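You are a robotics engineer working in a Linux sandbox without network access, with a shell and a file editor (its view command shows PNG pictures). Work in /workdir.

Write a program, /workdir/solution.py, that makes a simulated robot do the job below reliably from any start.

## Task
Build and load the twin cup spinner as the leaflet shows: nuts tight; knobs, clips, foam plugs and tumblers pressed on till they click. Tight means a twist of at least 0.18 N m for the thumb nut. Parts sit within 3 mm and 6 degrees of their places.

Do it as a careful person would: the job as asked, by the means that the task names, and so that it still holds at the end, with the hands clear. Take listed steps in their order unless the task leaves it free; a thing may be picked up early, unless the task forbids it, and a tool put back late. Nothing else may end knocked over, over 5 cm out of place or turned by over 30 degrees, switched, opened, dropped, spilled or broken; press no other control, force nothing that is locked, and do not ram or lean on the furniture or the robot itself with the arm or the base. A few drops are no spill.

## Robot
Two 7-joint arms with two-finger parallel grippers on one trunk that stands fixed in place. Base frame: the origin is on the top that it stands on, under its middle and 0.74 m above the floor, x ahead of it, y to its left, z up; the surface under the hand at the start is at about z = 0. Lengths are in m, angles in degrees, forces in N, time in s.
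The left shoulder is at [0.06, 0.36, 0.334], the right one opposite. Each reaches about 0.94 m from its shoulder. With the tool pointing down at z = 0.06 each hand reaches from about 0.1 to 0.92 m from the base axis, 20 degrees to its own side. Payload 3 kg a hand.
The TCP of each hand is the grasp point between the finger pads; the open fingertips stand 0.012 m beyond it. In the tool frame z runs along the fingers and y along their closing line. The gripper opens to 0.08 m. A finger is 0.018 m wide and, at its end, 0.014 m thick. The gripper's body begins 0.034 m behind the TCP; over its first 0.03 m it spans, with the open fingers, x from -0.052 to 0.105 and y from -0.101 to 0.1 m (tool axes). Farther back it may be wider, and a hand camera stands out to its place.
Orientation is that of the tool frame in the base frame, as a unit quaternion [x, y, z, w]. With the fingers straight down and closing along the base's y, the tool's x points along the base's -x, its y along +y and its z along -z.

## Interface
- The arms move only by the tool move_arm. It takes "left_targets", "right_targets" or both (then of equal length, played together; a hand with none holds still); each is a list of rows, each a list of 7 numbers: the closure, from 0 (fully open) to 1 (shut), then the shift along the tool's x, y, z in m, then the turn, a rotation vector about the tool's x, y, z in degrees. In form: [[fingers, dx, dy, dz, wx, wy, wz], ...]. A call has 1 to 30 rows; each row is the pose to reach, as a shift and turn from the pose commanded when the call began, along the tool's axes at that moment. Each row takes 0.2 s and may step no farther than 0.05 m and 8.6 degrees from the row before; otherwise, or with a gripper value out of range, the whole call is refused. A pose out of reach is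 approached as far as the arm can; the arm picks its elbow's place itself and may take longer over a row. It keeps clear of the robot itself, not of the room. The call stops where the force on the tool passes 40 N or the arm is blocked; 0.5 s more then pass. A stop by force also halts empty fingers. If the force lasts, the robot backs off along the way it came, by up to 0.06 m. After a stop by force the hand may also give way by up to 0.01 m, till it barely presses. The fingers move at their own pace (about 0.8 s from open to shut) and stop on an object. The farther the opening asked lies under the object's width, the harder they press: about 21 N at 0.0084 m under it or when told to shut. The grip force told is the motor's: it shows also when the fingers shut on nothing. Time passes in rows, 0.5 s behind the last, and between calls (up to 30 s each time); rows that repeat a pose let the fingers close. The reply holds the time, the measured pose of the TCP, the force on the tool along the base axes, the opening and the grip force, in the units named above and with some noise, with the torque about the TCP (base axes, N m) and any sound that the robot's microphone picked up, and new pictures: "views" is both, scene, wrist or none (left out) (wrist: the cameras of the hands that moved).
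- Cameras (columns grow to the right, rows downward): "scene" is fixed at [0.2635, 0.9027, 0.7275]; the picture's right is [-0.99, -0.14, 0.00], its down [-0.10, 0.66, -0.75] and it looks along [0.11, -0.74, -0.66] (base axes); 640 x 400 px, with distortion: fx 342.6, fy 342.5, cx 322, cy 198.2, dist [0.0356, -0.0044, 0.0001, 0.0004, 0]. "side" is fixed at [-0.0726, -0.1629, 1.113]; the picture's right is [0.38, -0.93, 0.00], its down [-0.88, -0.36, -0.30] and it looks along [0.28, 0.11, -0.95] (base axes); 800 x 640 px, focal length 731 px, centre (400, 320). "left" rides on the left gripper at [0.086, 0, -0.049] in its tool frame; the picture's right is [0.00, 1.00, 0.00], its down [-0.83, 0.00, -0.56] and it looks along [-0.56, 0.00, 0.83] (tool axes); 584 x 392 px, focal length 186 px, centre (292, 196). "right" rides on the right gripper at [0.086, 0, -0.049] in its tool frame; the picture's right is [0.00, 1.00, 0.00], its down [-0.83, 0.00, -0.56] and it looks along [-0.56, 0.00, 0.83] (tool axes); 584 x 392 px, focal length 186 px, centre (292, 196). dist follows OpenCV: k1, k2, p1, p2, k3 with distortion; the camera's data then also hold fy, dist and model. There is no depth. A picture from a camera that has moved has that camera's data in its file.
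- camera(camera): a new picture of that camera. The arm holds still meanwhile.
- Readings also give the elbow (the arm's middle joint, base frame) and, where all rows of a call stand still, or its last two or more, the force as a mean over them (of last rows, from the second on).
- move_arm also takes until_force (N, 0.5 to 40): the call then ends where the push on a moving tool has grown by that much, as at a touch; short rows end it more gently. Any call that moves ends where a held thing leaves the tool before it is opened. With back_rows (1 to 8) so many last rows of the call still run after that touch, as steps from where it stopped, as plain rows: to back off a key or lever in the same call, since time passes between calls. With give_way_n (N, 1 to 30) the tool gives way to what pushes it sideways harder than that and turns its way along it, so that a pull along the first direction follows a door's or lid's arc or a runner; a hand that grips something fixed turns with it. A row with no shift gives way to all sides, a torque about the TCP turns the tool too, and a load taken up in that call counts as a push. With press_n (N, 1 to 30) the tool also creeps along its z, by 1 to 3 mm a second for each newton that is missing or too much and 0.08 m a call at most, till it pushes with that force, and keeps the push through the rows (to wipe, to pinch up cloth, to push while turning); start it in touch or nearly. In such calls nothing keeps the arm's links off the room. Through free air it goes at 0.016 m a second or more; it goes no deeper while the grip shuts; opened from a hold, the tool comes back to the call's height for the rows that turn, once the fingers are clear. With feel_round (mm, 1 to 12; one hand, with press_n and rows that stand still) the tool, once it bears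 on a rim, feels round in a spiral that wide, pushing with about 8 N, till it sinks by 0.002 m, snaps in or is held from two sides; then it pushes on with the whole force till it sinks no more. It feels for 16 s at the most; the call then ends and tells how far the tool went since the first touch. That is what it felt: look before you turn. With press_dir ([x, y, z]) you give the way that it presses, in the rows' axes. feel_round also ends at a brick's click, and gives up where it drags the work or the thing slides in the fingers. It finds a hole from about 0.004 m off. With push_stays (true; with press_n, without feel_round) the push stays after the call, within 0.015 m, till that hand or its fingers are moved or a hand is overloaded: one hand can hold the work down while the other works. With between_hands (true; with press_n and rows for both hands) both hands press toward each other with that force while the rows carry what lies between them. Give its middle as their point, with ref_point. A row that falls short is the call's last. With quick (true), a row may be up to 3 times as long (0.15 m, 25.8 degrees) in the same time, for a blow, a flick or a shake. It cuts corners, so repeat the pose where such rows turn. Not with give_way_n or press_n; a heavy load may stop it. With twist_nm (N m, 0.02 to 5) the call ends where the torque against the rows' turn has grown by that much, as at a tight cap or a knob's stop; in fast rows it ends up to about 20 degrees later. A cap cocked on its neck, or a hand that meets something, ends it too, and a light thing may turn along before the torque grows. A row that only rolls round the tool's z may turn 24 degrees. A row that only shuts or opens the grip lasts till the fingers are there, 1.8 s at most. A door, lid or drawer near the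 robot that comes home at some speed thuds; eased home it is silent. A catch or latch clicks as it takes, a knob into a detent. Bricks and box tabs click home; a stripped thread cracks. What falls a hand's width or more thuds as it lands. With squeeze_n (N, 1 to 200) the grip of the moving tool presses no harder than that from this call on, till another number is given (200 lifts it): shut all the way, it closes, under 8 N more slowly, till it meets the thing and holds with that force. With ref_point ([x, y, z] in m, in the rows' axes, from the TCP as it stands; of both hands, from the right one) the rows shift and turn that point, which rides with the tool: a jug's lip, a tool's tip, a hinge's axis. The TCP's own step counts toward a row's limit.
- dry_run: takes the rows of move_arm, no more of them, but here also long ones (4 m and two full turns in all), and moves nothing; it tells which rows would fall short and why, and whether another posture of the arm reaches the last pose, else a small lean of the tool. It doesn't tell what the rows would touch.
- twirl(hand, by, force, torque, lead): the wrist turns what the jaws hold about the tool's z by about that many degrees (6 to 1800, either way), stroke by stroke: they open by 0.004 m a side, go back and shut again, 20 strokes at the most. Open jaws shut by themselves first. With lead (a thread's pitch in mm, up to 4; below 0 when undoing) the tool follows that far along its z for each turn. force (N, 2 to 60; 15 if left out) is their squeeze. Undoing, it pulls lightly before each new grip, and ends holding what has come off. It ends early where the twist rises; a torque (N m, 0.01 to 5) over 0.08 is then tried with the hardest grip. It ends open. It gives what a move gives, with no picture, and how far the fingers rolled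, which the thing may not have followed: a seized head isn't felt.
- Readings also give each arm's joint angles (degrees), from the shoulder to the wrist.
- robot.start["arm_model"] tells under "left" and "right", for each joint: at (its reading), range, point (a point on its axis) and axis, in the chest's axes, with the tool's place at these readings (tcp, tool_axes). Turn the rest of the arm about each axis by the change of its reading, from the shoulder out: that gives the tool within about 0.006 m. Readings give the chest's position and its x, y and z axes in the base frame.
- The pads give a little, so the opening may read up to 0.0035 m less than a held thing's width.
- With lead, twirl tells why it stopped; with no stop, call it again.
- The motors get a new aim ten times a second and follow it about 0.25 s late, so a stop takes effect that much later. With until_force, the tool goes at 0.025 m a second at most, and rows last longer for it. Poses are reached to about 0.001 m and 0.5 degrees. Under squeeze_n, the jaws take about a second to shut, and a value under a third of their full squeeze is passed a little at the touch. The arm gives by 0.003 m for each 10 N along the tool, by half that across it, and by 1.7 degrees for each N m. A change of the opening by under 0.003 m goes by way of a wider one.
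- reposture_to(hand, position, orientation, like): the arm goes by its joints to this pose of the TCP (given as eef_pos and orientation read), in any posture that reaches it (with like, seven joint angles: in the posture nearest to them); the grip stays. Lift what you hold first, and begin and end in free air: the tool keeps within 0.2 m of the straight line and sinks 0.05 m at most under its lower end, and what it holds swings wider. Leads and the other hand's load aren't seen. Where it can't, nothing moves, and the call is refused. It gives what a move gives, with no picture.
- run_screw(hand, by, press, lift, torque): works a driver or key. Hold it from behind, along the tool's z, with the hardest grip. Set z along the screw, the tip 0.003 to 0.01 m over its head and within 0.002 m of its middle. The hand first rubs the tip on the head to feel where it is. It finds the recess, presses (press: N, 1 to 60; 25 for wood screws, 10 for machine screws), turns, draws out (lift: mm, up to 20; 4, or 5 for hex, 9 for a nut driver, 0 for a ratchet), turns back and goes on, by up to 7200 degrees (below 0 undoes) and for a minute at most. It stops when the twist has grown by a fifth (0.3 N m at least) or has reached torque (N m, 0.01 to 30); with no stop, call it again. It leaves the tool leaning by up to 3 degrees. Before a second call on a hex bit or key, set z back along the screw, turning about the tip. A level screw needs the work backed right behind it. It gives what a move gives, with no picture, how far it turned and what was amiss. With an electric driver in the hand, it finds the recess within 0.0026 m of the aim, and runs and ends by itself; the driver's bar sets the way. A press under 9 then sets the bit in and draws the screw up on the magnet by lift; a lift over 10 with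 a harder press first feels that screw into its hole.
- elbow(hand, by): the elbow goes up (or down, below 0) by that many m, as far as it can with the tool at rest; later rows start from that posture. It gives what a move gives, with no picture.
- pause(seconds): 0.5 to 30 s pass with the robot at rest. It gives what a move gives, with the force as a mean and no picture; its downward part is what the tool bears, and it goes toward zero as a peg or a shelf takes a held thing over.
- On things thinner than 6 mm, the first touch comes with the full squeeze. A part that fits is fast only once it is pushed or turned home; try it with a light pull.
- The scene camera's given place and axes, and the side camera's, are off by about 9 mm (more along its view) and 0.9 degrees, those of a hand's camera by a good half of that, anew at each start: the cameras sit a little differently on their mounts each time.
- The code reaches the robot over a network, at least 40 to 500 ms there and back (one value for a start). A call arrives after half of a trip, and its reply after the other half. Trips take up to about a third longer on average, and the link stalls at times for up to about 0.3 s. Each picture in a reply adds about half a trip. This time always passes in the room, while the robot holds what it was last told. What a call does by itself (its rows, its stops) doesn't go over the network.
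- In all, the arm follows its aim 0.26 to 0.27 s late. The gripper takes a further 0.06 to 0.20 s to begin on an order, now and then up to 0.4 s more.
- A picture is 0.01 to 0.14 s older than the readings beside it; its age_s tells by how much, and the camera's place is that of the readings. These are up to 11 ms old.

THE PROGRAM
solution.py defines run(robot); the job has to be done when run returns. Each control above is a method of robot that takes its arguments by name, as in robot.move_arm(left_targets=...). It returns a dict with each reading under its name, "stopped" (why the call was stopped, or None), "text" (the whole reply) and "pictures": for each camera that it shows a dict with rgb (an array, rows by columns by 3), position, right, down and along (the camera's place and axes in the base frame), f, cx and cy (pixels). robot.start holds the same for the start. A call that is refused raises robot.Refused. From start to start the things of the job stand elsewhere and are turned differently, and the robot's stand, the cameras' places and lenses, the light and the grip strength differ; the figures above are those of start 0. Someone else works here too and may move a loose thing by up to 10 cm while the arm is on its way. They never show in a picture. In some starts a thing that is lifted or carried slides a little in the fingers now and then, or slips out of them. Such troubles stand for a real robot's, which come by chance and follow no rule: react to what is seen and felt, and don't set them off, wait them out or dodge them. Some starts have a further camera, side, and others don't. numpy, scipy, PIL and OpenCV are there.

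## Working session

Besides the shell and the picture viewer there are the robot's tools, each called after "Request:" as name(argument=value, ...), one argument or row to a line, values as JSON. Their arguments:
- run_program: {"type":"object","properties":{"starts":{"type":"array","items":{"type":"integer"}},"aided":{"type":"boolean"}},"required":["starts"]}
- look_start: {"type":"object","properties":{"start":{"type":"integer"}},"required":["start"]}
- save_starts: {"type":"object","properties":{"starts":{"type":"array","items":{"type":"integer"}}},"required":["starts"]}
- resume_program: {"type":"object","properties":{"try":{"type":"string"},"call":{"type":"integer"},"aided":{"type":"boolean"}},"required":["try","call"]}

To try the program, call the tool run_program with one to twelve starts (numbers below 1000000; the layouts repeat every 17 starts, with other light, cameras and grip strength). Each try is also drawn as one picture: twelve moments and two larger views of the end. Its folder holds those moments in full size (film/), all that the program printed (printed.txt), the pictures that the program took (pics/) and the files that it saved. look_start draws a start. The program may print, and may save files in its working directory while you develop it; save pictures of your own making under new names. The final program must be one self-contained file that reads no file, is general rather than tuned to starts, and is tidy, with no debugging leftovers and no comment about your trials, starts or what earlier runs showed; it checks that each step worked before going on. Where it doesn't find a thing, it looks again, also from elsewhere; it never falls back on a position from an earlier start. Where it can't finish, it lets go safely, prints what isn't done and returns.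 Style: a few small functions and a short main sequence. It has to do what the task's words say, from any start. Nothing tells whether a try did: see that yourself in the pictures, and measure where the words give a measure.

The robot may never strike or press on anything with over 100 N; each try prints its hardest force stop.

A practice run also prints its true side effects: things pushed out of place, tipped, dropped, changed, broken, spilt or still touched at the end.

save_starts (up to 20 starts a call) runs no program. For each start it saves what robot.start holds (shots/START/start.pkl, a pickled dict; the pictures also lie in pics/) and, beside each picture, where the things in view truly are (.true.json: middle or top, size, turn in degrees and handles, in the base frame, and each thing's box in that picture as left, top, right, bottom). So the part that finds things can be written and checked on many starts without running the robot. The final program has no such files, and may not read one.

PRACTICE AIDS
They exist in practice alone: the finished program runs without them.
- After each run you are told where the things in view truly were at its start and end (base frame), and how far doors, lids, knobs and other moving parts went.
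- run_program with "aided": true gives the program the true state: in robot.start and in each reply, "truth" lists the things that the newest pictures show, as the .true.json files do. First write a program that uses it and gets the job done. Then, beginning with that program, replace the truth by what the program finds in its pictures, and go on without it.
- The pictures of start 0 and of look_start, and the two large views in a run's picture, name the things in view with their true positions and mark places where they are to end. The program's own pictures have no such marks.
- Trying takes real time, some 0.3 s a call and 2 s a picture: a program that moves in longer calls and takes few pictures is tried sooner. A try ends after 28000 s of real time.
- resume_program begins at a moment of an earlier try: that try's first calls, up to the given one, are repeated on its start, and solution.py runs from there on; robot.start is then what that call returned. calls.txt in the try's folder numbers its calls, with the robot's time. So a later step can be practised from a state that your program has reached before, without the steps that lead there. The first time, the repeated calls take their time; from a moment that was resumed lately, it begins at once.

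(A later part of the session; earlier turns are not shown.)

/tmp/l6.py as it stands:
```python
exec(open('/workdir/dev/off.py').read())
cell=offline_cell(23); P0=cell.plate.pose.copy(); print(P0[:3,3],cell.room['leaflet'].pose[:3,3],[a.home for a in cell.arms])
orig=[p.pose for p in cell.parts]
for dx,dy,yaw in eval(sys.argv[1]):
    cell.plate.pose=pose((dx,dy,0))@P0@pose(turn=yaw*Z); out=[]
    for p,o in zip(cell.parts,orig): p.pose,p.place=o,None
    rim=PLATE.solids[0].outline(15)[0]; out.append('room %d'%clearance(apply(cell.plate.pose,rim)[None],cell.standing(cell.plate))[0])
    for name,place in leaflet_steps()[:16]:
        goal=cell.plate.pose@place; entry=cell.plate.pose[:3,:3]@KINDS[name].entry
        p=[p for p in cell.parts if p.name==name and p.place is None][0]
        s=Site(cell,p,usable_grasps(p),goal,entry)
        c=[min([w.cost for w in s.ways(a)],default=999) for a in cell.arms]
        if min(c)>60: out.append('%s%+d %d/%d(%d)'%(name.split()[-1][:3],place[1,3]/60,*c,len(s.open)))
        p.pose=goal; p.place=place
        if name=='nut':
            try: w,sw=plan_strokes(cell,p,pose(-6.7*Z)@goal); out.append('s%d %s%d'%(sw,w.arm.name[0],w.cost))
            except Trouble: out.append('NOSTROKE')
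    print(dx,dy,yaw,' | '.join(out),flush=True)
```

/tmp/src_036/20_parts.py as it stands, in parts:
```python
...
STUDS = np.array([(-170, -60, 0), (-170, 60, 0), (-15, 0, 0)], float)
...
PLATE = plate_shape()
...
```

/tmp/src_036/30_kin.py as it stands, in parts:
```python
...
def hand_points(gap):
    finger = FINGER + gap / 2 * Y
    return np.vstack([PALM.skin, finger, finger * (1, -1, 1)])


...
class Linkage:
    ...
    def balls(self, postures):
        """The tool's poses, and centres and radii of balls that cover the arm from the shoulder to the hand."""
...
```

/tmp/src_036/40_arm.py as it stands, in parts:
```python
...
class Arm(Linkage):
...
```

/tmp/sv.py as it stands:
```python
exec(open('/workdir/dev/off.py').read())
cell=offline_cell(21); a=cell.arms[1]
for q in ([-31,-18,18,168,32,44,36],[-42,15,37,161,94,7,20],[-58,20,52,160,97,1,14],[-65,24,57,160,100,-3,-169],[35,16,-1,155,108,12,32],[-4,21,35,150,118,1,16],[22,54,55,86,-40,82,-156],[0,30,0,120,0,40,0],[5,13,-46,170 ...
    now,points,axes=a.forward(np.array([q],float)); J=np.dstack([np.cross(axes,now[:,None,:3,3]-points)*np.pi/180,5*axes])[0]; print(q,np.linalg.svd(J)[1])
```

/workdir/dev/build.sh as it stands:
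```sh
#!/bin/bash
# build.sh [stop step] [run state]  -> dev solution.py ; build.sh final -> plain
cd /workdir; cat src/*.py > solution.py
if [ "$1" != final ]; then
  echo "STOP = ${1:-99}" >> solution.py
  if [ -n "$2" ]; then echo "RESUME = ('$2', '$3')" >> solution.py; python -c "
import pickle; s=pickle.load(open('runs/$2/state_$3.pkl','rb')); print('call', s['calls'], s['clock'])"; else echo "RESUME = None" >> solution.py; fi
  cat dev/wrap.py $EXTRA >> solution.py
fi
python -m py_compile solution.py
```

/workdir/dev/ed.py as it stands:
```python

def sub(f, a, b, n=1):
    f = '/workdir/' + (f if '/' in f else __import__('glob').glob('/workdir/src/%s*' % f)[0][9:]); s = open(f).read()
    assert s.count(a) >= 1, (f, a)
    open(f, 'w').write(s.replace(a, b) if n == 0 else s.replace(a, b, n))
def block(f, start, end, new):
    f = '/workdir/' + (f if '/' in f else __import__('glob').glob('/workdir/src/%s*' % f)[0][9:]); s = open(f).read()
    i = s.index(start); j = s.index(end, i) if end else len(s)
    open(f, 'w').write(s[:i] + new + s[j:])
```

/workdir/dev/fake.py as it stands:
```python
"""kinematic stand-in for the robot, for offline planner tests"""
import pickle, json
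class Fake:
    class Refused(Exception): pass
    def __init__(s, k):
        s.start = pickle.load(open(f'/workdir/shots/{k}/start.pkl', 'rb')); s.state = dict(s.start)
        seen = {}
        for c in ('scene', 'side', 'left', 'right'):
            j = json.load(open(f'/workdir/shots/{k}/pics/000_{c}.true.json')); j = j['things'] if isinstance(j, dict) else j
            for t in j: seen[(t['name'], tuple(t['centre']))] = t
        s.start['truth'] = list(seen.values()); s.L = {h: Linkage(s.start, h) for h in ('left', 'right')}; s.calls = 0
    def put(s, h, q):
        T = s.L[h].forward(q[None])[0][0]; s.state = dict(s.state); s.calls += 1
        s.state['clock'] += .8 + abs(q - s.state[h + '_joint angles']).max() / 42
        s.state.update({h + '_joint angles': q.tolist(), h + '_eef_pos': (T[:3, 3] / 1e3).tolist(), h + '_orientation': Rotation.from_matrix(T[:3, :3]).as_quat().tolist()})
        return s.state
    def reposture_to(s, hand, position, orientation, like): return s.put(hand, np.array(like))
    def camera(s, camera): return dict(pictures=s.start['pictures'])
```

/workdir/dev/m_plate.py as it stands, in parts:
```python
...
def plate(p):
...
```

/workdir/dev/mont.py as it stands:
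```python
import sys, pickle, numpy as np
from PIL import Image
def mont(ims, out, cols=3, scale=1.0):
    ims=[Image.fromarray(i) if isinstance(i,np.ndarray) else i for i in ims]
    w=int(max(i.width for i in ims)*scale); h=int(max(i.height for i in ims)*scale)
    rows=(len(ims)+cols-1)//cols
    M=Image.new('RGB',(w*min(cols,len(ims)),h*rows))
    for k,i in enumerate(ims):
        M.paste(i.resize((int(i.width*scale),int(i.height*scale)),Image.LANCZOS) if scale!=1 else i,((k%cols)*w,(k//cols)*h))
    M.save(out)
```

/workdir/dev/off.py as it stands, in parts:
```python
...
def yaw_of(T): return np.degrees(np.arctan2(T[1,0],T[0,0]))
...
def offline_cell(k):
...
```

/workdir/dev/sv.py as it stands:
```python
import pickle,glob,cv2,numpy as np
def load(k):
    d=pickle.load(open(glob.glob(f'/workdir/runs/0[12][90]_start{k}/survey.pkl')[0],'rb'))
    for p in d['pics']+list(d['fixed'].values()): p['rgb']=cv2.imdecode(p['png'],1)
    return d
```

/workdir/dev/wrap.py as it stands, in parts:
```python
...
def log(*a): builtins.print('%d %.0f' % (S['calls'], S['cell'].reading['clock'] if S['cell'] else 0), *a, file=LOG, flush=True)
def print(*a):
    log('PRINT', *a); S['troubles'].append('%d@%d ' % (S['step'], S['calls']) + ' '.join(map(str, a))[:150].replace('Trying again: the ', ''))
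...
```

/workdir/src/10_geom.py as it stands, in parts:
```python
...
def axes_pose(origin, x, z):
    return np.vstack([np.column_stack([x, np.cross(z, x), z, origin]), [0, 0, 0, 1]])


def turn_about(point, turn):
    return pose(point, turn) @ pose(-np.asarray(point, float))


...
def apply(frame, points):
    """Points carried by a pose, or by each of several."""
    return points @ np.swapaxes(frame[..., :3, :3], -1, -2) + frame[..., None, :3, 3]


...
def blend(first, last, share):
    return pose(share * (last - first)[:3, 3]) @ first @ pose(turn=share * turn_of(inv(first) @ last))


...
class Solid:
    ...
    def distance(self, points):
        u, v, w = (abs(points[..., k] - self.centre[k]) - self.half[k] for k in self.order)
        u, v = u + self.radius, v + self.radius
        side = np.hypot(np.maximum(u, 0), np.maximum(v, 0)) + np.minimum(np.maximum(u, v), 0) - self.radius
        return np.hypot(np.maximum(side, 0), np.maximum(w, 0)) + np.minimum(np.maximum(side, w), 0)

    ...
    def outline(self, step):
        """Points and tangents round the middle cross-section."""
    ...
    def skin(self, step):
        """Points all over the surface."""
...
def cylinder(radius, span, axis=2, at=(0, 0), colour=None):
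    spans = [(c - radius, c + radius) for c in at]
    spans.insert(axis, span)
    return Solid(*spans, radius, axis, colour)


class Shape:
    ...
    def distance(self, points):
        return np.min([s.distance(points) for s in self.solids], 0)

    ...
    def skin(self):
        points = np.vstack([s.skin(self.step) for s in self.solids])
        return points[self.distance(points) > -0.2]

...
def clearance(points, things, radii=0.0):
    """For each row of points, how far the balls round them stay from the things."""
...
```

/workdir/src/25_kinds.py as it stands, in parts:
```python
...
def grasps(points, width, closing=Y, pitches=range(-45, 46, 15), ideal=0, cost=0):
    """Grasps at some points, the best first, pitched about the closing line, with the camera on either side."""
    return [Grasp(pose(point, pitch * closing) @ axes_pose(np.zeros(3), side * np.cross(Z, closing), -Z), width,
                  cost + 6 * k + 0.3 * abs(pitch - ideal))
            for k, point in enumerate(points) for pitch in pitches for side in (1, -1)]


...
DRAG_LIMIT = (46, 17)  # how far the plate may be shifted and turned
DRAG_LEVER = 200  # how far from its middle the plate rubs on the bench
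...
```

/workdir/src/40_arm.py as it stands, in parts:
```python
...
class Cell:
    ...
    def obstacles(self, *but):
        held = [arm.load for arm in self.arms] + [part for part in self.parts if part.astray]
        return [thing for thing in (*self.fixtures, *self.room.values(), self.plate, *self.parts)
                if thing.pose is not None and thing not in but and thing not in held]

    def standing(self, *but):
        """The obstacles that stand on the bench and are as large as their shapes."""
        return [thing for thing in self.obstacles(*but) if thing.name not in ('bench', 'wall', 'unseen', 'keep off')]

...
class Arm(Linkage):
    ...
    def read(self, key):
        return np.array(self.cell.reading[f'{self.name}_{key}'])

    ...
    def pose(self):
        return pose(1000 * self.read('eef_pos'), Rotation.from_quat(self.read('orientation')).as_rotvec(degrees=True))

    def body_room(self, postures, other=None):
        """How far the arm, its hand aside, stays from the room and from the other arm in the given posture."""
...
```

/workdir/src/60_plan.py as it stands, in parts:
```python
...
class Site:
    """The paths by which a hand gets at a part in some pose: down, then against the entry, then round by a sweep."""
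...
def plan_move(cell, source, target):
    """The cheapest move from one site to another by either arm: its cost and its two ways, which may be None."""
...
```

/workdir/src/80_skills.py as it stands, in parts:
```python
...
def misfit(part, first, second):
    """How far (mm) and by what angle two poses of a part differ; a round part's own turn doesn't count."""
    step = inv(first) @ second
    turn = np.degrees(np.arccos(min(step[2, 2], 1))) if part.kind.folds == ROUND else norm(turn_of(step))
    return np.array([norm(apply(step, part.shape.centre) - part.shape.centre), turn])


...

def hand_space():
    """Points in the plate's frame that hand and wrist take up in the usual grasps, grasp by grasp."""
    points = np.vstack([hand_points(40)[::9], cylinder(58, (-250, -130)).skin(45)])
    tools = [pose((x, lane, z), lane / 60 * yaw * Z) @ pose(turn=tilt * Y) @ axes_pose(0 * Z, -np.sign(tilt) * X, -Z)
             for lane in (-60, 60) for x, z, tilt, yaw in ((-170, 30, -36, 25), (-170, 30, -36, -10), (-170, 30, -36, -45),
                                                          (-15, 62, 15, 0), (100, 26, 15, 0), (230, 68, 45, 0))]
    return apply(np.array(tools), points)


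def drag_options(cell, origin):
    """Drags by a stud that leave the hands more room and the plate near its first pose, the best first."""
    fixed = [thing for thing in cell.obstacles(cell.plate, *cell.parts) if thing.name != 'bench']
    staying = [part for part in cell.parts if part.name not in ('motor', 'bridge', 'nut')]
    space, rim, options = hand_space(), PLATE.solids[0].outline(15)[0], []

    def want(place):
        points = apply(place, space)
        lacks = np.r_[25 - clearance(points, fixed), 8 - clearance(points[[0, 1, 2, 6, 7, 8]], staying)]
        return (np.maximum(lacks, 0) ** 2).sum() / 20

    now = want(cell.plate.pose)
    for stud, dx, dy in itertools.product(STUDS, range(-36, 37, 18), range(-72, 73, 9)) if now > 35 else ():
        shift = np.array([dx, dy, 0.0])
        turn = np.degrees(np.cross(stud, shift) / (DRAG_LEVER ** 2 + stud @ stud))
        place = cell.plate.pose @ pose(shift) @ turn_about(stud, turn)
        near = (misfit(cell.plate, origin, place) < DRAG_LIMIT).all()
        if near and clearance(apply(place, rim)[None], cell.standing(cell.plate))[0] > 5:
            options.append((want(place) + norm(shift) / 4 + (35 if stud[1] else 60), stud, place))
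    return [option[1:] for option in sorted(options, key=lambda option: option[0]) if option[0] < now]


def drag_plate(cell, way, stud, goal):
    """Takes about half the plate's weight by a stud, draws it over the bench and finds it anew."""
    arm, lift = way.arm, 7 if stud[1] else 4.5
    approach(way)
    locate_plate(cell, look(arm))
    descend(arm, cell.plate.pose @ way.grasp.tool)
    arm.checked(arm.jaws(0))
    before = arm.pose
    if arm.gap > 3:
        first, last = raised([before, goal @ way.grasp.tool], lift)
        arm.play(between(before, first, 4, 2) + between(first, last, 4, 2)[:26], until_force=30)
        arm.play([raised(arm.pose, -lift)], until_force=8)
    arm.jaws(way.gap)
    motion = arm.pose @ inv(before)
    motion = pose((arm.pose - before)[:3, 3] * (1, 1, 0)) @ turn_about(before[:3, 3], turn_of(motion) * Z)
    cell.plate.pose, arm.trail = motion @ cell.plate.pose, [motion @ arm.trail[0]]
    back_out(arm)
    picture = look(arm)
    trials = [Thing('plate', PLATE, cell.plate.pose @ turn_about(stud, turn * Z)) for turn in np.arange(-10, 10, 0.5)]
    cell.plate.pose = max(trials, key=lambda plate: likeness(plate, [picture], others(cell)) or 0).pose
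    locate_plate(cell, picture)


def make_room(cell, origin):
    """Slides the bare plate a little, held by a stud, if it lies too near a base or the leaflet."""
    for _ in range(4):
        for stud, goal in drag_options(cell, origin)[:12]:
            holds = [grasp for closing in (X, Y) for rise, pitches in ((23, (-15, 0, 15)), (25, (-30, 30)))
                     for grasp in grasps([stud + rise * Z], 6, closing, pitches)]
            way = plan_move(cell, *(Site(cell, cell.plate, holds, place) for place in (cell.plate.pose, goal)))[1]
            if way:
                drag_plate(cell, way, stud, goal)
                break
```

```bash
cd /workdir; export OMP_NUM_THREADS=1; python - <<'E'
exec(open('dev/ed.py').read())
block('80','def drag_options','def drag_plate','''def drag_goals(cell, origin, stud):
    """Where a drag by a stud leaves the hands more room and the plate near its first pose, and how much more."""
    fixed = [thing for thing in cell.obstacles(cell.plate, *cell.parts) if thing.name != 'bench']
    staying = [part for part in cell.parts if part.name not in ('motor', 'bridge', 'nut')]
    space, rim, goals = hand_space(), PLATE.solids[0].outline(15)[0], []

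    def want(place):
        points = apply(place, space)
        lacks = np.r_[25 - clearance(points, fixed), 8 - clearance(points[[0, 1, 2, 6, 7, 8]], staying)]
        return (np.maximum(lacks, 0) ** 2).sum() / 20

    now = want(cell.plate.pose)
    for dx, dy in itertools.product(range(-36, 37, 18), range(-72, 73, 9)) if now > 35 else ():
        shift = np.array([dx, dy, 0.0])
        turn = np.degrees(np.cross(stud, shift) / (DRAG_LEVER ** 2 + stud @ stud))
        place = cell.plate.pose @ pose(shift) @ turn_about(stud, turn)
        near = (misfit(cell.plate, origin, place) < DRAG_LIMIT).all()
        if near and clearance(apply(place, rim)[None], cell.standing(cell.plate))[0] > 5:
            goals.append((now - want(place) - norm(shift) / 4, place))
    return sorted((goal for goal in goals if goal[0] > 30), key=lambda goal: -goal[0])


def drags(cell, origin):
    """For each stud, the most useful drag that a hand can make: its cost, the way to the stud, the stud and the goal."""
    for stud in STUDS:
        holds = [grasp for closing in (X, Y) for rise, pitches in ((22, (-15, 0, 15)), (25, (-30, 30)))
                 for grasp in grasps([stud + rise * Z], 6, closing, pitches)]
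        for gain, goal in drag_goals(cell, origin, stud)[:6]:
            cost, way, _ = plan_move(cell, *(Site(cell, cell.plate, holds, place) for place in (cell.plate.pose, goal)))
            if way:
                yield cost - gain + 25 * (not stud[1]), way, stud, goal
                break


''')
import re
s=open('src/80_skills.py').read(); i=s.index('def make_room')
open('src/80_skills.py','w').write(s[:i]+'''def make_room(cell, origin):
    """Slides the bare plate a little, held by a stud, if it lies too near a base or the leaflet."""
    for _ in range(5):
        best = min(drags(cell, origin), key=lambda drag: drag[0], default=None)
        if not best:
            return
        drag_plate(cell, *best[1:])
''')
E
cat > /tmp/d6.py <<'E'
exec(open('/workdir/dev/off.py').read())
for k in eval(sys.argv[1]):
  for share in (1,0.7):
    cell=offline_cell(k); P=cell.plate.pose; out=[]; t0=time.time()
    def drag_plate(cell,way,stud,goal): cell.plate.pose=blend(cell.plate.pose,goal,share); out.append('%s %s%d -> %s %d'%(stud[:2].astype(int),way.arm.name[0],way.cost,(cell.plate.pose-P)[:2,3].round().astype(int),yaw_of(cell.plate.pose)-yaw_of(P)))
    make_room(cell,P); print(k%17,share,'%ds'%(time.time()-t0),' | '.join(out),flush=True)
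    if not out: break
E
python /tmp/d6.py "range(17,25)" > /tmp/o2 & python /tmp/d6.py "range(25,34)"; wait; cat /tmp/o2
```

```text
8 1 1s [-170  -60] l0 -> [-16   6] 3
8 0.7 1s [-170  -60] l0 -> [-11   4] 2
9 1 0s 
10 1 0s 
11 1 1s 
12 1 1s [-170  -60] l4 -> [-21   8] 4
12 0.7 1s [-170  -60] l4 -> [-15   6] 3
13 1 1s [-170   60] l0 -> [21  8] -4
13 0.7 1s [-170   60] l0 -> [15  6] -3
14 1 3s [-170  -60] l-2 -> [27  0] -6
14 0.7 3s [-170  -60] l-2 -> [19  0] -4
15 1 1s [-170  -60] l-4 -> [-21  34] 0
15 0.7 1s [-170  -60] l-4 -> [-15  24] 0
16 1 0s 
0 1 2s [-170   60] r-4 -> [26 35] -1
0 0.7 3s [-170   60] r-4 -> [18 25] -1
1 1 2s [-170   60] r-1 -> [ 43 -11] -11
1 0.7 7s [-170   60] r-1 -> [30 -8] -7 | [-170   60] l-1 -> [ 37 -17] -10 | [-170  -60] r-2 -> [42 -6] -12 | [-170  -60] r-3 -> [44  5] -13
2 1 1s [-170  -60] l13 -> [-16   4] 3
2 0.7 1s [-170  -60] l13 -> [-11   3] 2
3 1 1s [-170  -60] l0 -> [-16 -11] 4
3 0.7 1s [-170  -60] l0 -> [-11  -7] 3
4 1 0s 
5 1 1s [-170  -60] l-1 -> [ 3 33] -5
5 0.7 1s [-170  -60] l-1 -> [ 2 23] -3
6 1 4s [-170   60] l-2 -> [40  5] -8 | [-170  -60] l5 -> [32 -9] -6 | [-15   0] l1 -> [ 41 -11] -6
6 0.7 3s [-170   60] l-2 -> [28  4] -5 | [-15   0] l1 -> [40  0] -6
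7 1 1s [-170  -60] r-4 -> [-18  28] 3
7 0.7 1s [-170  -60] r-4 -> [-13  20] 2
```

```bash
cd /workdir; export OMP_NUM_THREADS=1; python /tmp/l6.py "[(40,0,-6),(41,-11,-6),(35,0,-3),(40,0,0)]" > /tmp/o2 & python /tmp/l6.py "[(55,0,-6),(55,0,5),(40,20,4),(40,-20,4)]"; wait; cat /tmp/o2
```

```text
[ 250.6  -380.74    0.32] [ 467.57 -386.3     0.  ] [array([-75., -25.,   0., 115.,   0.,  85.,   0.]), array([-75., -25.,   0., 115.,   0.,  85.,   0.])]
55 0 -6 room 19 | bri+0 999/999(3) | NOSTROKE | s75 l41 | s15 l52 | sad+1 92/79(17) | sad-1 215/87(2) | tra-1 999/113(7) | arm+1 999/62(25) | arm-1 999/999(0) | cli+1 75/83(8) | cli-1 999/157(2)
55 0 5 room 12 | bri+0 999/65(3) | s15 l47 | s75 l59 | s22 l89 | sad-1 136/94(2) | arm-1 999/68(9) | cli-1 999/166(2)
40 20 4 room 0 | bri+0 999/999(3) | s30 l48 | s75 l69 | s22 l77 | sad-1 114/104(2) | tra-1 999/82(9) | arm-1 999/119(1) | cli-1 999/208(1)
40 -20 4 room 6 | bri+0 999/73(3) | s30 l49 | s75 l53 | s15 r131 | sad-1 256/98(2) | arm-1 999/65(9) | cli-1 999/204(1)
[ 250.6  -380.74    0.32] [ 467.57 -386.3     0.  ] [array([-75., -25.,   0., 115.,   0.,  85.,   0.]), array([-75., -25.,   0., 115.,   0.,  85.,   0.])]
40 0 -6 room 16 | bri+0 999/999(3) | s15 l41 | s75 l41 | s15 l68 | sad+1 89/74(17) | sad-1 187/98(2) | tra-1 999/129(5) | arm+1 999/63(25) | arm-1 999/999(0) | cli+1 67/92(8) | cli-1 999/191(1)
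41 -11 -6 room 6 | bri+0 999/999(3) | s15 l38 | s75 l41 | s15 l84 | sad+1 93/72(17) | sad-1 999/98(2) | tra-1 999/90(7) | arm+1 999/60(25) | arm-1 999/999(0) | cli+1 93/91(8) | cli-1 999/196(1)
35 0 -3 room 19 | bri+0 999/999(3) | s15 l43 | s75 l48 | s22 l88 | sad-1 176/105(2) | tra-1 999/94(5) | arm+1 65/61(25) | arm-1 999/999(0) | cli-1 999/218(1)
40 0 0 room 21 | bri+0 999/999(3) | s15 l42 | s75 l49 | s22 l91 | sad-1 158/102(2) | tra-1 999/77(11) | arm-1 999/101(1) | cli-1 999/205(1)
```

```bash
cd /workdir; export OMP_NUM_THREADS=1; python - <<'E'
exec(open('dev/ed.py').read())
block('80','def hand_space','def drag_goals','''def hand_space():
    """Points in the plate's frame that hand and wrist take up in the usual grasps, grasp by grasp and lane by lane."""
    points = np.vstack([hand_points(40)[::9], cylinder(58, (-250, -130)).skin(45)])
    usual = [(-170, 30, -36, yaw) for yaw in (25, -10, -45)] + [(-15, 62, 15, 0), (100, 26, 15, 0), (230, 68, 45, 0)]
    usual += [(x, 50, 45, 0) for x in (-15, 40)]
    tools = [pose((x, 60 * side, z), side * yaw * Z) @ pose(turn=tilt * Y) @ axes_pose(0 * Z, -np.sign(tilt) * X, -Z)
             for x, z, tilt, yaw in usual for side in (-1, 1)]
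    return apply(np.array(tools), points)


''')
sub('80',"points[[0, 1, 2, 6, 7, 8]]","points[:6]")
E
cat > /tmp/w6.py <<'E'
exec(open('/workdir/dev/off.py').read())
cell=offline_cell(23); P=cell.plate.pose
fixed = [thing for thing in cell.obstacles(cell.plate, *cell.parts) if thing.name != 'bench']
for dx,dy,yaw in [(0,0,0),(40,0,-6),(40,0,0),(45,-5,0),(45,0,4),(45,0,8),(45,0,12),(55,0,5),(40,20,4),(40,-20,4),(65,0,5)]:
    pts=apply(pose((dx,dy,0))@P@pose(turn=yaw*Z),hand_space())
    print(dx,dy,yaw,round((np.maximum(25-clearance(pts,fixed),0)**2).sum()/20),clearance(pts,fixed).round())
E
python /tmp/w6.py; python /tmp/d6.py "[23,18]"; sed -i 's/^for k in eval/DRAG_LIMIT=(70,17)\nfor k in eval/' /tmp/d6.py;  python /tmp/d6.py "[23,18]"; sed -i '/^DRAG_LIMIT/d' /tmp/d6.py
```

```text
0 0 0 1010 [ 40.  40.  40.  40.  16.  40. -62.  40.  -8.  40.  40.  40. -61.  40. -38.  40.]
40 0 -6 537 [ 40.  29.  40.   7.  40.  19. -29.  40. -11.  40.  40.  39. -34.  40. -27.  40.]
40 0 0 392 [ 40.  40.  40.  22.  37.  29. -31.  40.   8.  40.  40.  40. -31.  40. -11.  40.]
45 -5 0 309 [ 40.  40.  40.  18.  37.  25. -25.  40.  10.  40.  40.  37. -25.  40.  -4.  40.]
45 0 4 276 [ 40.  40.  40.  29.  26.  32. -25.  40.  13.  40.  40.  40. -24.  40.   3.  40.]
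45 0 8 245 [ 40.  40.  40.  40.  12.  40. -26.  40.  22.  38.  40.  40. -19.  40.  13.  40.]
45 0 12 240 [ 40.  40.  40.  40.  -2.  40. -26.  40.  33.  31.  40.  40. -13.  40.  22.  37.]
55 0 5 162 [ 40.  40.  40.  24.  30.  25. -15.  40.  22.  35.  40.  40. -13.  34.  13.  36.]
40 20 4 421 [ 40.  40.  40.  34.  39.  37. -31.  40.   4.  40.  40.  40. -32.  40. -15.  40.]
40 -20 4 269 [ 40.  40.  40.  33.   9.  36. -29.  40.  23.  40.  40.  32. -20.  40.  13.  40.]
65 0 5 97 [40. 40. 40. 15. 37. 17. -5. 40. 29. 27. 40. 40. -4. 26. 20. 28.]
6 1 1s [-15   0] r100 -> [44 -6] 0
6 0.7 4s [-15   0] r100 -> [31 -4] 0 | [-170  -60] l1 -> [38 -7] -2 | [-170   60] l-3 -> [42 -7] -3
1 1 2s [-170   60] r-1 -> [ 43 -11] -11
1 0.7 6s [-170   60] r-1 -> [30 -8] -7 | [-170   60] l-1 -> [ 37 -17] -10 | [-170  -60] r-2 -> [42 -6] -12 | [-170  -60] r-3 -> [44  5] -13
6 1 2s [-15   0] r100 -> [62 -9] -1
6 0.7 4s [-15   0] r100 -> [43 -6] 0 | [-15   0] l0 -> [56 -8] -1 | [-15   0] r33 -> [62 -9] -1
1 1 3s [-170  -60] r-2 -> [ 57 -30] -7 | [-170  -60] r-6 -> [70  2] -14
1 0.7 5s [-170  -60] r-2 -> [ 40 -21] -5 | [-170  -60] r-6 -> [59  1] -12 | [-170  -60] r-3 -> [65 12] -14
```

```bash
cd /workdir; cat > /tmp/x.py <<'E'
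DRAG_LIMIT=(66,17)
_play=Arm.play
def play(arm,tools,*a,**k):
    if k.get('until_force')!=30: return _play(arm,tools,*a,**k)
    for i in range(0,len(tools),2):
        r=_play(arm,tools[i:i+2],*a,**k); log('   drag',(arm.pose-tools[min(i+1,len(tools)-1)])[:3,3],'F',arm.read('force'),'T',(100*arm.read('torque')).round(),'gap %.1f'%arm.gap,arm.read('grasp_force'))
        if r['stopped']: break
Arm.play=play
E
EXTRA=/tmp/x.py dev/build.sh 0
```

```text
(no output)
```

Request:
run_program(
  starts=[6,57],
)

```text
start 6: the program ran to its end; ended at 286 s after 156 calls; force stops 0; side effects: none; picture: runs/039_start6/film.png
truly, at the start (base frame, m): spinner base plate middle [0.25, -0.381, 0.01], turned -98.0 degrees; support bridge middle [0.251, 0.046, 0.021], turned -100.0 degrees; spinner motor middle [0.121, -0.064, 0.048], turned -106.0 degrees; bearing saddle middle [0.41, 0.017, 0.015], turned -99.0 degrees; drip tray middle [0.208, -0.674, 0.008], turned -90.0 degrees; pink collar arm middle [0.358, -0.699, 0.027], turned -176.0 degrees; spinner motor middle [0.277, -0.059, 0.048], turned -93.0 degrees; bearing saddle middle [0.395, 0.08, 0.015], turned -95.0 degrees; drip tray middle [0.29, -0.67, 0.008], turned -90.0 degrees; green collar arm middle [0.417, -0.695, 0.027], turned 4.0 degrees; speed knob middle [0.423, -0.114, 0.009], turned -99.0 degrees; keeper clip middle [0.422, -0.169, 0.027], turned -89.0 degrees; pink foam plug middle [0.087, -0.695, 0.064], turned -88.0 degrees; black skinny tumbler middle [0.368, -0.918, 0.065], turned -93.0 degrees; speed knob middle [0.405, -0.026, 0.009], turned -79.0 degrees; keeper clip middle [0.481, -0.098, 0.027], turned -88.0 degrees
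truly, at the end (base frame, m): spinner base plate middle [0.313, -0.392, 0.01], turned -103.0 degrees; support bridge middle [0.251, 0.046, 0.021], turned -100.0 degrees; spinner motor middle [0.121, -0.064, 0.048], turned -106.0 degrees; bearing saddle middle [0.41, 0.017, 0.015], turned -99.0 degrees; drip tray middle [0.208, -0.674, 0.008], turned -90.0 degrees; pink collar arm middle [0.358, -0.699, 0.027], turned -176.0 degrees; spinner motor middle [0.277, -0.059, 0.048], turned -93.0 degrees; bearing saddle middle [0.395, 0.08, 0.015], turned -95.0 degrees; drip tray middle [0.29, -0.67, 0.008], turned -90.0 degrees; green collar arm middle [0.417, -0.695, 0.027], turned 4.0 degrees; speed knob middle [0.423, -0.114, 0.009], turned -99.0 degrees; keeper clip middle [0.422, -0.169, 0.027], turned -89.0 degrees; pink foam plug middle [0.087, -0.695, 0.064], turned -88.0 degrees; black skinny tumbler middle [0.368, -0.918, 0.065], turned -93.0 degrees; speed knob middle [0.405, -0.026, 0.009], turned -79.0 degrees; keeper clip middle [0.481, -0.098, 0.027], turned -88.0 degrees
step 1 cpu 59 MB 374 | 0@101 plate is not where it was

start 57: the program ran to its end; ended at 332 s after 191 calls; force stops 0; side effects: none; picture: runs/039_start57/film.png
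truly, at the start (base frame, m): spinner base plate middle [0.25, -0.381, 0.01], turned -98.0 degrees; support bridge middle [0.251, 0.046, 0.021], turned -100.0 degrees; spinner motor middle [0.121, -0.064, 0.048], turned -106.0 degrees; bearing saddle middle [0.41, 0.017, 0.015], turned -99.0 degrees; drip tray middle [0.209, -0.674, 0.008], turned -90.0 degrees; pink collar arm middle [0.359, -0.699, 0.027], turned -176.0 degrees; spinner motor middle [0.277, -0.059, 0.048], turned -93.0 degrees; bearing saddle middle [0.395, 0.08, 0.015], turned -95.0 degrees; drip tray middle [0.29, -0.67, 0.008], turned -90.0 degrees; green collar arm middle [0.417, -0.695, 0.027], turned 4.0 degrees; speed knob middle [0.423, -0.113, 0.009], turned -99.0 degrees; keeper clip middle [0.422, -0.169, 0.027], turned -89.0 degrees; pink foam plug middle [0.087, -0.695, 0.064], turned -88.0 degrees; black skinny tumbler middle [0.368, -0.918, 0.065], turned -93.0 degrees; speed knob middle [0.405, -0.026, 0.009], turned -79.0 degrees; keeper clip middle [0.481, -0.098, 0.027], turned -88.0 degrees
truly, at the end (base frame, m): spinner base plate middle [0.293, -0.394, 0.01], turned -102.0 degrees; support bridge middle [0.251, 0.046, 0.021], turned -100.0 degrees; spinner motor middle [0.121, -0.064, 0.048], turned -106.0 degrees; bearing saddle middle [0.41, 0.017, 0.015], turned -99.0 degrees; drip tray middle [0.209, -0.674, 0.008], turned -90.0 degrees; pink collar arm middle [0.359, -0.699, 0.027], turned -176.0 degrees; spinner motor middle [0.277, -0.059, 0.048], turned -93.0 degrees; bearing saddle middle [0.395, 0.08, 0.015], turned -95.0 degrees; drip tray middle [0.29, -0.67, 0.008], turned -90.0 degrees; green collar arm middle [0.417, -0.695, 0.027], turned 4.0 degrees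; speed knob middle [0.423, -0.113, 0.009], turned -99.0 degrees; keeper clip middle [0.422, -0.169, 0.027], turned -89.0 degrees; pink foam plug middle [0.087, -0.695, 0.064], turned -88.0 degrees; black skinny tumbler middle [0.368, -0.918, 0.065], turned -93.0 degrees; speed knob middle [0.405, -0.026, 0.009], turned -79.0 degrees; keeper clip middle [0.481, -0.098, 0.027], turned -88.0 degrees
step 1 cpu 64 MB 352 | 0@66 plate is not where it was | 0@87 right arm fell short | 0@92 right arm fell short | 0@97 right arm fell short | 0@102 right arm fell short
```

```bash
cd /workdir; for s in 6 57; do grep -A200 "step 0" runs/039_start$s/log.txt | cut -c1-250 | sed 's/the commanded pose.*//; s/move_arm stopped in//' | head -64; echo; done
```

```text
81 160 == step 0 make_room  cpu 42
81 160 drag plate right cost 146 tilt 0 gap 22 width 6 at [-15.   0.  22.] [62.0 -8.8 0.0/-1.3]
86 173   plate [-0.2 -0.2 0.0/0.0] fit [-0.3 -0.4 -0.2/0.0] found 0.82 
89 179    drag [ 0.   0.  -4.4] F [ -2.7  -3.6 -16.4] T [ 7. -1. -1.] gap 5.6 37.5
90 180    drag [-0.6  0.9  1.1] F [ -2.7   1.1 -20.1] T [-8. -7. -1.] gap 5.2 38.4
91 181    drag [-1.2 -0.5  1.4] F [-7.9  2.7 -9.9] T [-3. 10.  2.] gap 5.2 38.0
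92 182    drag [-2.5 -0.1  0.5] F [-13.1   6.    7.1] T [14. 40.  2.] gap 5.4 38.0
93 183    drag [ 1.3 -0.4 -0.1] F [ -7.7  -0.8 -17.4] T [ -6. -28.  -4.] gap 5.4 38.5
94 184    drag [-0.1  0.1  0.1] F [-9.5  3.3 -2.1] T [6. 6. 0.] gap 5.3 38.1
95 185    drag [ 0.3  0.2 -0.3] F [-9.   4.2 -5.6] T [-4.  4. -3.] gap 5.3 38.8
96 186    drag [ 1.5 -0.4  0.1] F [-6.8  2.1 -9.7] T [-2. -6.  3.] gap 5.4 38.4
97 188    drag [-3.   0.6  0.5] F [-11.9   3.3  -3.6] T [1. 8. 2.] gap 5.5 37.9
98 188   ~  row 1 (right hand): the force on the tool changed by as much as was asked; 
101 192   plate [0.0 0.0 0.0/-0.0] fit [-2.7 -0.1 0.2/1.0] found 0.35 
101 192 PRINT Trying again: the plate is not where it was
101 192 seek plate [ 308.8 -388.4   10. ]
112 210 < 0.87>
112 210   found [ 298.7 -386.2   10. ] [  -0.    -0.  -103.6] 
112 210 drag plate left cost 7 tilt -15 gap 22 width 6 at [-15.   0.  22.] [8.7 -2.1 0.0/-0.2]
119 228   plate [-0.0 -0.4 0.0/0.0] fit [-0.1 -0.8 -0.2/0.0] found 0.72 
122 235    drag [ 0.   0.  -4.4] F [ 5.  -5.4 -6.8] T [-10. -11.   0.] gap 5.3 38.4
123 236    drag [-5.8  1.8 -4.3] F [ -6.8   1.1 -12.8] T [-3. -5.  0.] gap 5.3 38.4
124 237    drag [ 2.5  0.3 -3.3] F [ -1.9   0.5 -20.6] T [ 9. 16.  3.] gap 5.5 38.1
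128 241   plate [0.1 0.4 0.0/-0.1] fit [0.2 0.9 -0.5/-0.2] found 0.71 
128 241 drag plate left cost 22 tilt 0 gap 22 width 6 at [-170.   60.   22.] [1.5 16.1 0.0/2.1]
131 247   plate [-0.5 0.3 0.0/-0.1] fit [-1.0 0.6 -0.0/-0.3] found 0.72 
134 255    drag [-1.4  1.1 -5.8] F [ -1.5  -1.1 -12. ] T [ 9. -2. -4.] gap 5.1 37.9
135 256    drag [-0.5 -2.3  1.4] F [ -4.   -4.8 -13.4] T [21.  0.  3.] gap 5.2 37.9
136 257    drag [-0.5 -0.7  0.3] F [ -3.9  -5.7 -12.7] T [22. -3. -2.] gap 5.2 38.2
137 258    drag [-0.5 -0.1 -0.3] F [ -4.4  -7.  -12.7] T [23.  0.  0.] gap 5.1 38.1
142 264   plate [-0.1 0.2 0.0/-0.0] fit [-0.3 0.5 -0.4/-0.0] found 0.72 
142 264 drag plate left cost -2 tilt 15 gap 22 width 6 at [-170.  -60.   22.] [-1.6 -17.2 0.0/0.9]
145 268   plate [-0.2 -0.0 0.0/-0.0] fit [-0.4 -0.0 -0.1/-0.0] found 0.70 
148 277    drag [-1.3  0.6 -5.1] F [  0.9  -7.1 -12.3] T [  3. -10.  -5.] gap 5.6 37.7
149 278    drag [ 0.4  5.7 -1.4] F [ -0.1   8.3 -14.5] T [30. -7. -8.] gap 5.6 39.0
150 279    drag [ 0.3 -0.6 -0. ] F [ -0.7   6.  -12.6] T [27. -4.  3.] gap 5.7 38.3
151 280    drag [ 0.3  0.4 -0.4] F [ -1.7   6.6 -13. ] T [27. -3.  3.] gap 5.7 38.8
156 286   plate [-0.0 0.0 0.0/-0.1] fit [-0.1 0.1 -0.0/-0.1] found 0.66 
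156 286 == step 0 free_corners  cpu 59
156 286 == step 1 install motor cpu 59

51 88 == step 0 make_room  cpu 34
51 88 drag plate right cost 148 tilt 0 gap 22 width 6 at [-15.   0.  22.] [62.0 -8.7 0.0/-1.3]
56 119   plate [0.2 -0.1 0.0/0.0] fit [0.3 -0.1 0.5/0.0] found 0.82 
59 125    drag [-0.1  0.  -4. ] F [  0.7   4.2 -14.5] T [ 9. -3. -4.] gap 5.5 24.7
60 126    drag [-2.7 -0.7  1.9] F [ -7.4   1.8 -10.3] T [4. 6. 1.] gap 5.4 23.9
61 127    drag [-2.9 -0.7  1.7] F [-13.2  -0.8  -1.3] T [ 4. 12.  0.] gap 5.0 23.7
62 127   ~  row 2 (right hand): the held thing left the tool; 
62 129    drag [1.7 1.9 1.1] F [-0.7  0.5  0.4] T [1. 2. 0.] gap 0.2 16.9
66 132   plate [0.0 0.0 0.0/-0.0] fit [-0.5 0.3 0.2/0.3] found 0.27 
66 132 PRINT Trying again: the plate is not where it was
66 132 seek plate [ 272.5 -381.7   10. ]
77 154 < 0.85>
77 154   found [ 255.4 -382.5   10. ] [ -0.   -0.  -98.4] 
77 154 drag plate right cost 94 tilt 30 gap 22 width 6 at [-15.   0.  25.] [53.1 -7.8 0.0/-1.2]
87 175   SHORT by [24.5 33.4 -1.5] [-3.  -7.8 -2.1] of [33.7 45.7 -3. ] q [-120.   78.   84.  162.  -63.  106.   53.] [-120.   96.   82.  162.  -69.  118.   60.] F [-0.4  0.7  0. ]  1: the arm would meet the robot's body; short by 0.041 m and 9.0 deg
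87 175 PRINT Trying again: the right arm fell short
87 175 drag plate right cost 164 tilt 30 gap 22 width 6 at [-15.   0.  25.] [53.1 -7.8 0.0/-1.2]
92 181   SHORT by [24.5 33.4 -1.5] [-3.  -7.8 -2.1] of [24.6 33.4 -1.5] q [-120.   96.   82.  162.  -69.  118.   60.] [-120.   96.   82.  162.  -69.  118.   60.] F [ 0.  -0.5  0.5]  1: the arm would meet the robot's body; short by 0.041 m and 9.0 deg
92 181 PRINT Trying again: the right arm fell short
92 181 drag plate right cost 234 tilt 30 gap 22 width 6 at [-15.   0.  25.] [53.1 -7.8 0.0/-1.2]
97 188   SHORT by [24.5 33.4 -1.5] [-3.  -7.8 -2.1] of [24.5 33.4 -1.5] q [-120.   96.   82.  162.  -69.  118.   60.] [-120.   96.   82.  162.  -69.  118.   60.] F [-0.1 -0.6  0.4]  1: the arm would meet the robot's body; short by 0.041 m and 9.0 deg
97 188 PRINT Trying again: the right arm fell short
97 188 drag plate right cost 304 tilt 30 gap 22 width 6 at [-15.   0.  25.] [53.1 -7.8 0.0/-1.2]
102 194   SHORT by [24.5 33.4 -1.5] [-3.  -7.8 -2.1] of [24.5 33.4 -1.5] q [-120.   96.   82.  162.  -69.  118.   60.] [-120.   96.   82.  162.  -69.  118.   60.] F [-0.9 -0.5  0. ]  1: the arm would meet the robot's body; short by 0.041 m and 9.0 de
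102 194 PRINT Trying again: the right arm fell short
102 194 drag plate left cost -5 tilt 0 gap 22 width 6 at [-170.   60.   22.] [45.6 5.9 0.0/-9.7]
111 215   plate [-0.2 -0.1 0.0/0.0] fit [-0.4 -0.2 0.3/0.0] found 0.82 
114 224    drag [-0.5  0.1 -4.4] F [  1.1   1.9 -11.9] T [12.  1.  0.] gap 5.3 24.5
115 226    drag [-1.9 -2.8  2.1] F [ -2.8  -3.9 -12.7] T [17. -4. -1.] gap 5.8 23.9
116 227    drag [-0.7 -1.1  0.9] F [ -2.1  -4.4 -12. ] T [ 2.  1. -2.] gap 5.7 23.6
117 228    drag [-0.  -0.2  0.6] F [ -4.5  -6.  -11.7] T [-11.   8.   2.] gap 5.3 24.0
118 229    drag [-0.4 -0.6  0.8] F [-5.8 -4.8 -8.2] T [-4.  7.  0.] gap 5.2 23.6
119 231    drag [-0.2 -0.5  0.8] F [-6.1 -5.  -6.3] T [-8. 10.  2.] gap 5.2 24.3
120 232    drag [-0.5 -0.2  1.1] F [-6.8 -7.1 -5.9] T [-2.  5.  2.] gap 5.3 23.9
121 233    drag [ 0.8 -0.2  0.6] F [-8.2 -4.6 -2.6] T [-9. 19. -1.] gap 5.3 24.0
122 234    drag [-1.2 -0.4  0.5] F [-12.5  -0.6   4.1] T [-5. 32.  4.] gap 5.3 24.1
123 235    drag [-1.3 -0.8 -0. ] F [-9.9 -4.7 -3.6] T [-6.  8.  6.] gap 5.3 24.4
124 236    drag [ 0.5  0.  -0.2] F [-8.7 -7.8 -4.1] T [-7. 10.  5.] gap 5.3 23.7
125 236   ~  row 1 (left hand): the force on the tool changed by as much as was asked; 
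128 241   plate [-2.7 -1.2 0.0/2.2] fit [-2.7 -1.2 0.3/2.2] found 0.83 
128 241 drag plate left cost 3 tilt -15 gap 22 width 6 at [-15.   0.  22.] [17.0 -5.6 0.0/-0.4]
131 248   plate [0.4 -0.2 0.0/0.1] fit [0.7 -0.4 0.0/0.2] found 0.82 
134 255    drag [ 0.   0.  -4.5] F [ 2.6 -3.7 -7.3] T [ -6. -12.  -4.] gap 5.5 23.8
135 256    drag [-5.   1.6 -3.7] F [ -6.9   3.6 -11.4] T [-7. -3.  1.] gap 5.7 23.7
136 257    drag [-0.2 -0.5  0.8] F [ -4.8   1.1 -12. ] T [ 6. -6.  2.] gap 5.7 23.4
137 258    drag [-1.4  0.2  1.3] F [-10.1   4.   -6.6] T [1. 6. 1.] gap 5.2 23.7
138 258   ~  row 1 (left hand): the force on the tool changed by as much as was asked; 
141 262   plate [0.1 -0.1 0.0/0.0] fit [0.2 -0.2 -0.3/0.0] found 0.82 
141 262 drag plate left cost -3 tilt 0 gap 22 width 6 at [-170.  -60.   22.] [-12.6 -10.7 0.0/3.3]
145 269   plate [0.2 -0.5 0.0/0.0] fit [0.4 -1.0 -0.2/0.0] found 0.88 
148 278    drag [-1.1  0.3 -6. ] F [ -0.1  -5.6 -11.7] T [ -5. -10.  -1.] gap 5.6 24.3
149 280    drag [ 0.7  2.8 -0.3] F [ -1.6   5.2 -11.9] T [ 2. -9.  2.] gap 5.6 23.3
150 281    drag [-0.3  1.1 -0.6] F [ -0.6   7.1 -12.4] T [ 2. -2. -1.] gap 5.5 24.3
151 281   ~  row 2 (left hand): the held thing left the tool; 
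151 282    drag [ 1.1 -5.3  9.6] F [ 0.6 -0.8  0.5] T [-2. -2. -1.] gap 0.0 17.1
155 286   plate [1.3 8.6 0.0/-0.3] fit [1.3 8.6 -0.7/-0.3] found 0.81 
155 286 drag plate left cost 2 tilt -15 gap 22 width 6 at [-15.   0.  22.] [8.6 -2.6 0.0/-0.2]
159 293   plate [-0.2 0.7 0.0/-0.0] fit [-0.4 1.5 -1.1/-0.0] found 0.82 
162 300    drag [ 0.   0.  -4.4] F [ 0.1 -3.6 -7. ] T [-5. -4.  2.] gap 5.4 24.1
163 302    drag [-4.4  1.5 -3.6] F [ -5.9   1.1 -11.6] T [-1. -3.  4.] gap 5.5 24.0
164 303    drag [0.5 0.6 0.2] F [-8.1  2.6 -9.8] T [ 2.  7. -2.] gap 5.5 23.9
165 303   ~  row 1 (left hand): the force on the tool changed by as much as was asked; 
168 306   plate [-0.0 0.4 0.0/-0.0] fit [-0.0 0.7 -0.4/-0.0] found 0.82 
168 306 drag plate left cost 0 tilt 30 gap 22 width 6 at [-170.  -60.   25.] [-17.1 -8.1 0.0/4.5]
```

```bash
cd /workdir; export OMP_NUM_THREADS=1; cat > /tmp/sc3.py <<'E'
exec(open('/workdir/dev/off.py').read())
cell=offline_cell(23); arm=cell.arms[1]; base=[t for t in cell.fixtures if t.name=='base'][1]
for q in ([-120,78,84,162,-63,106,53],[-120,96,82,162,-69,118,60],[83,24,-78,159,-154,-23,-96],[-141,30,0,164,0,0,0]):
    q=np.array(q,float); tools,balls,radii=arm.balls(q[None]); hp=apply(tools[0],hand_points(22))
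    print(tools[0,:3,3],'room',arm.body_room(q[None]),'hand-base',base.shape.distance(apply(inv(base.pose),hp)).min(),(base.shape.distance(apply(inv(base.pose),balls[0]))-radii).round())
    D=cdist(balls[0,:5],balls[0,5:])-radii[:5,None]-radii[5:]; print(D.round()[:3]); print('hand-sh',(cdist(hp,balls[0,:7])-radii[:7]).min(0).round())
E
python /tmp/sc3.py
```

```text
[ 224.21 -415.33  103.85] room [40.] hand-base 52.77693434258893 [-61. -61. -27.  51. 129. 216. 173. 210. 200. 211. 203. 214. 115. 110. 101. 219. 190. 161.]
[[248. 214. 224. 263. 263. 263. 227. 174. 158. 158. 278. 255. 236.]
 [181. 126. 195. 136. 152. 139. 193.  46.  54.  31. 156. 135. 122.]
 [135. 108. 116. 216. 172. 193. 116. 143.  67.  99. 260. 239. 222.]]
hand-sh [157.  65. 152. 207. 271. 248. 175.]
[ 231.11 -395.95  103.65] room [40.] hand-base 51.94902708106052 [-61. -61. -31.  48. 126. 211. 168. 190. 201. 205. 200. 210. 113. 105.  97. 213. 186. 158.]
[[248. 214. 224. 265. 265. 265. 227. 171. 155. 155. 270. 248. 231.]
 [181. 127. 196. 138. 155. 141. 192.  43.  51.  28. 151. 131. 119.]
 [135. 108. 116. 218. 174. 195. 116. 141.  64.  96. 255. 232. 214.]]
hand-sh [156.  65. 140. 189. 250. 218. 150.]
[ 258.5  -365.32   94.72] room [40.] hand-base 28.73425002408902 [-61. -61.  21.  94. 170. 243. 195. 251. 197. 205. 198. 236. 157. 160. 148. 109. 104.  99.]
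[[187. 135. 192. 136. 147. 135. 197.  87.  92.  78.  44.  44.  56.]
 [252. 222. 227. 257. 248. 251. 223. 217. 201. 204. 164. 164. 170.]
 [140. 116. 116. 211. 160. 184. 116. 175. 109. 138. 111. 128. 152.]]
hand-sh [ 50. 133. 151. 218. 291. 313. 243.]
[-135.82 -518.66  -48.38] room [8.69] hand-base 13.20626176576532 [-61. -61.  17.  88. 164. 221. 170. 230.  44. 157. 119. 230.  66. 157. 136. 151. 134. 113.]
[[213. 168. 199. 142. 145. 136. 221. 167. 173. 165. 231. 242. 259.]
 [213. 168. 221. 167. 173. 165. 199. 142. 145. 136. 231. 242. 259.]
 [132. 103. 116. 174. 119. 142. 116. 174. 119. 142. 231. 253. 279.]]
hand-sh [267. 267. 311. 364. 417. 343. 267.]
```

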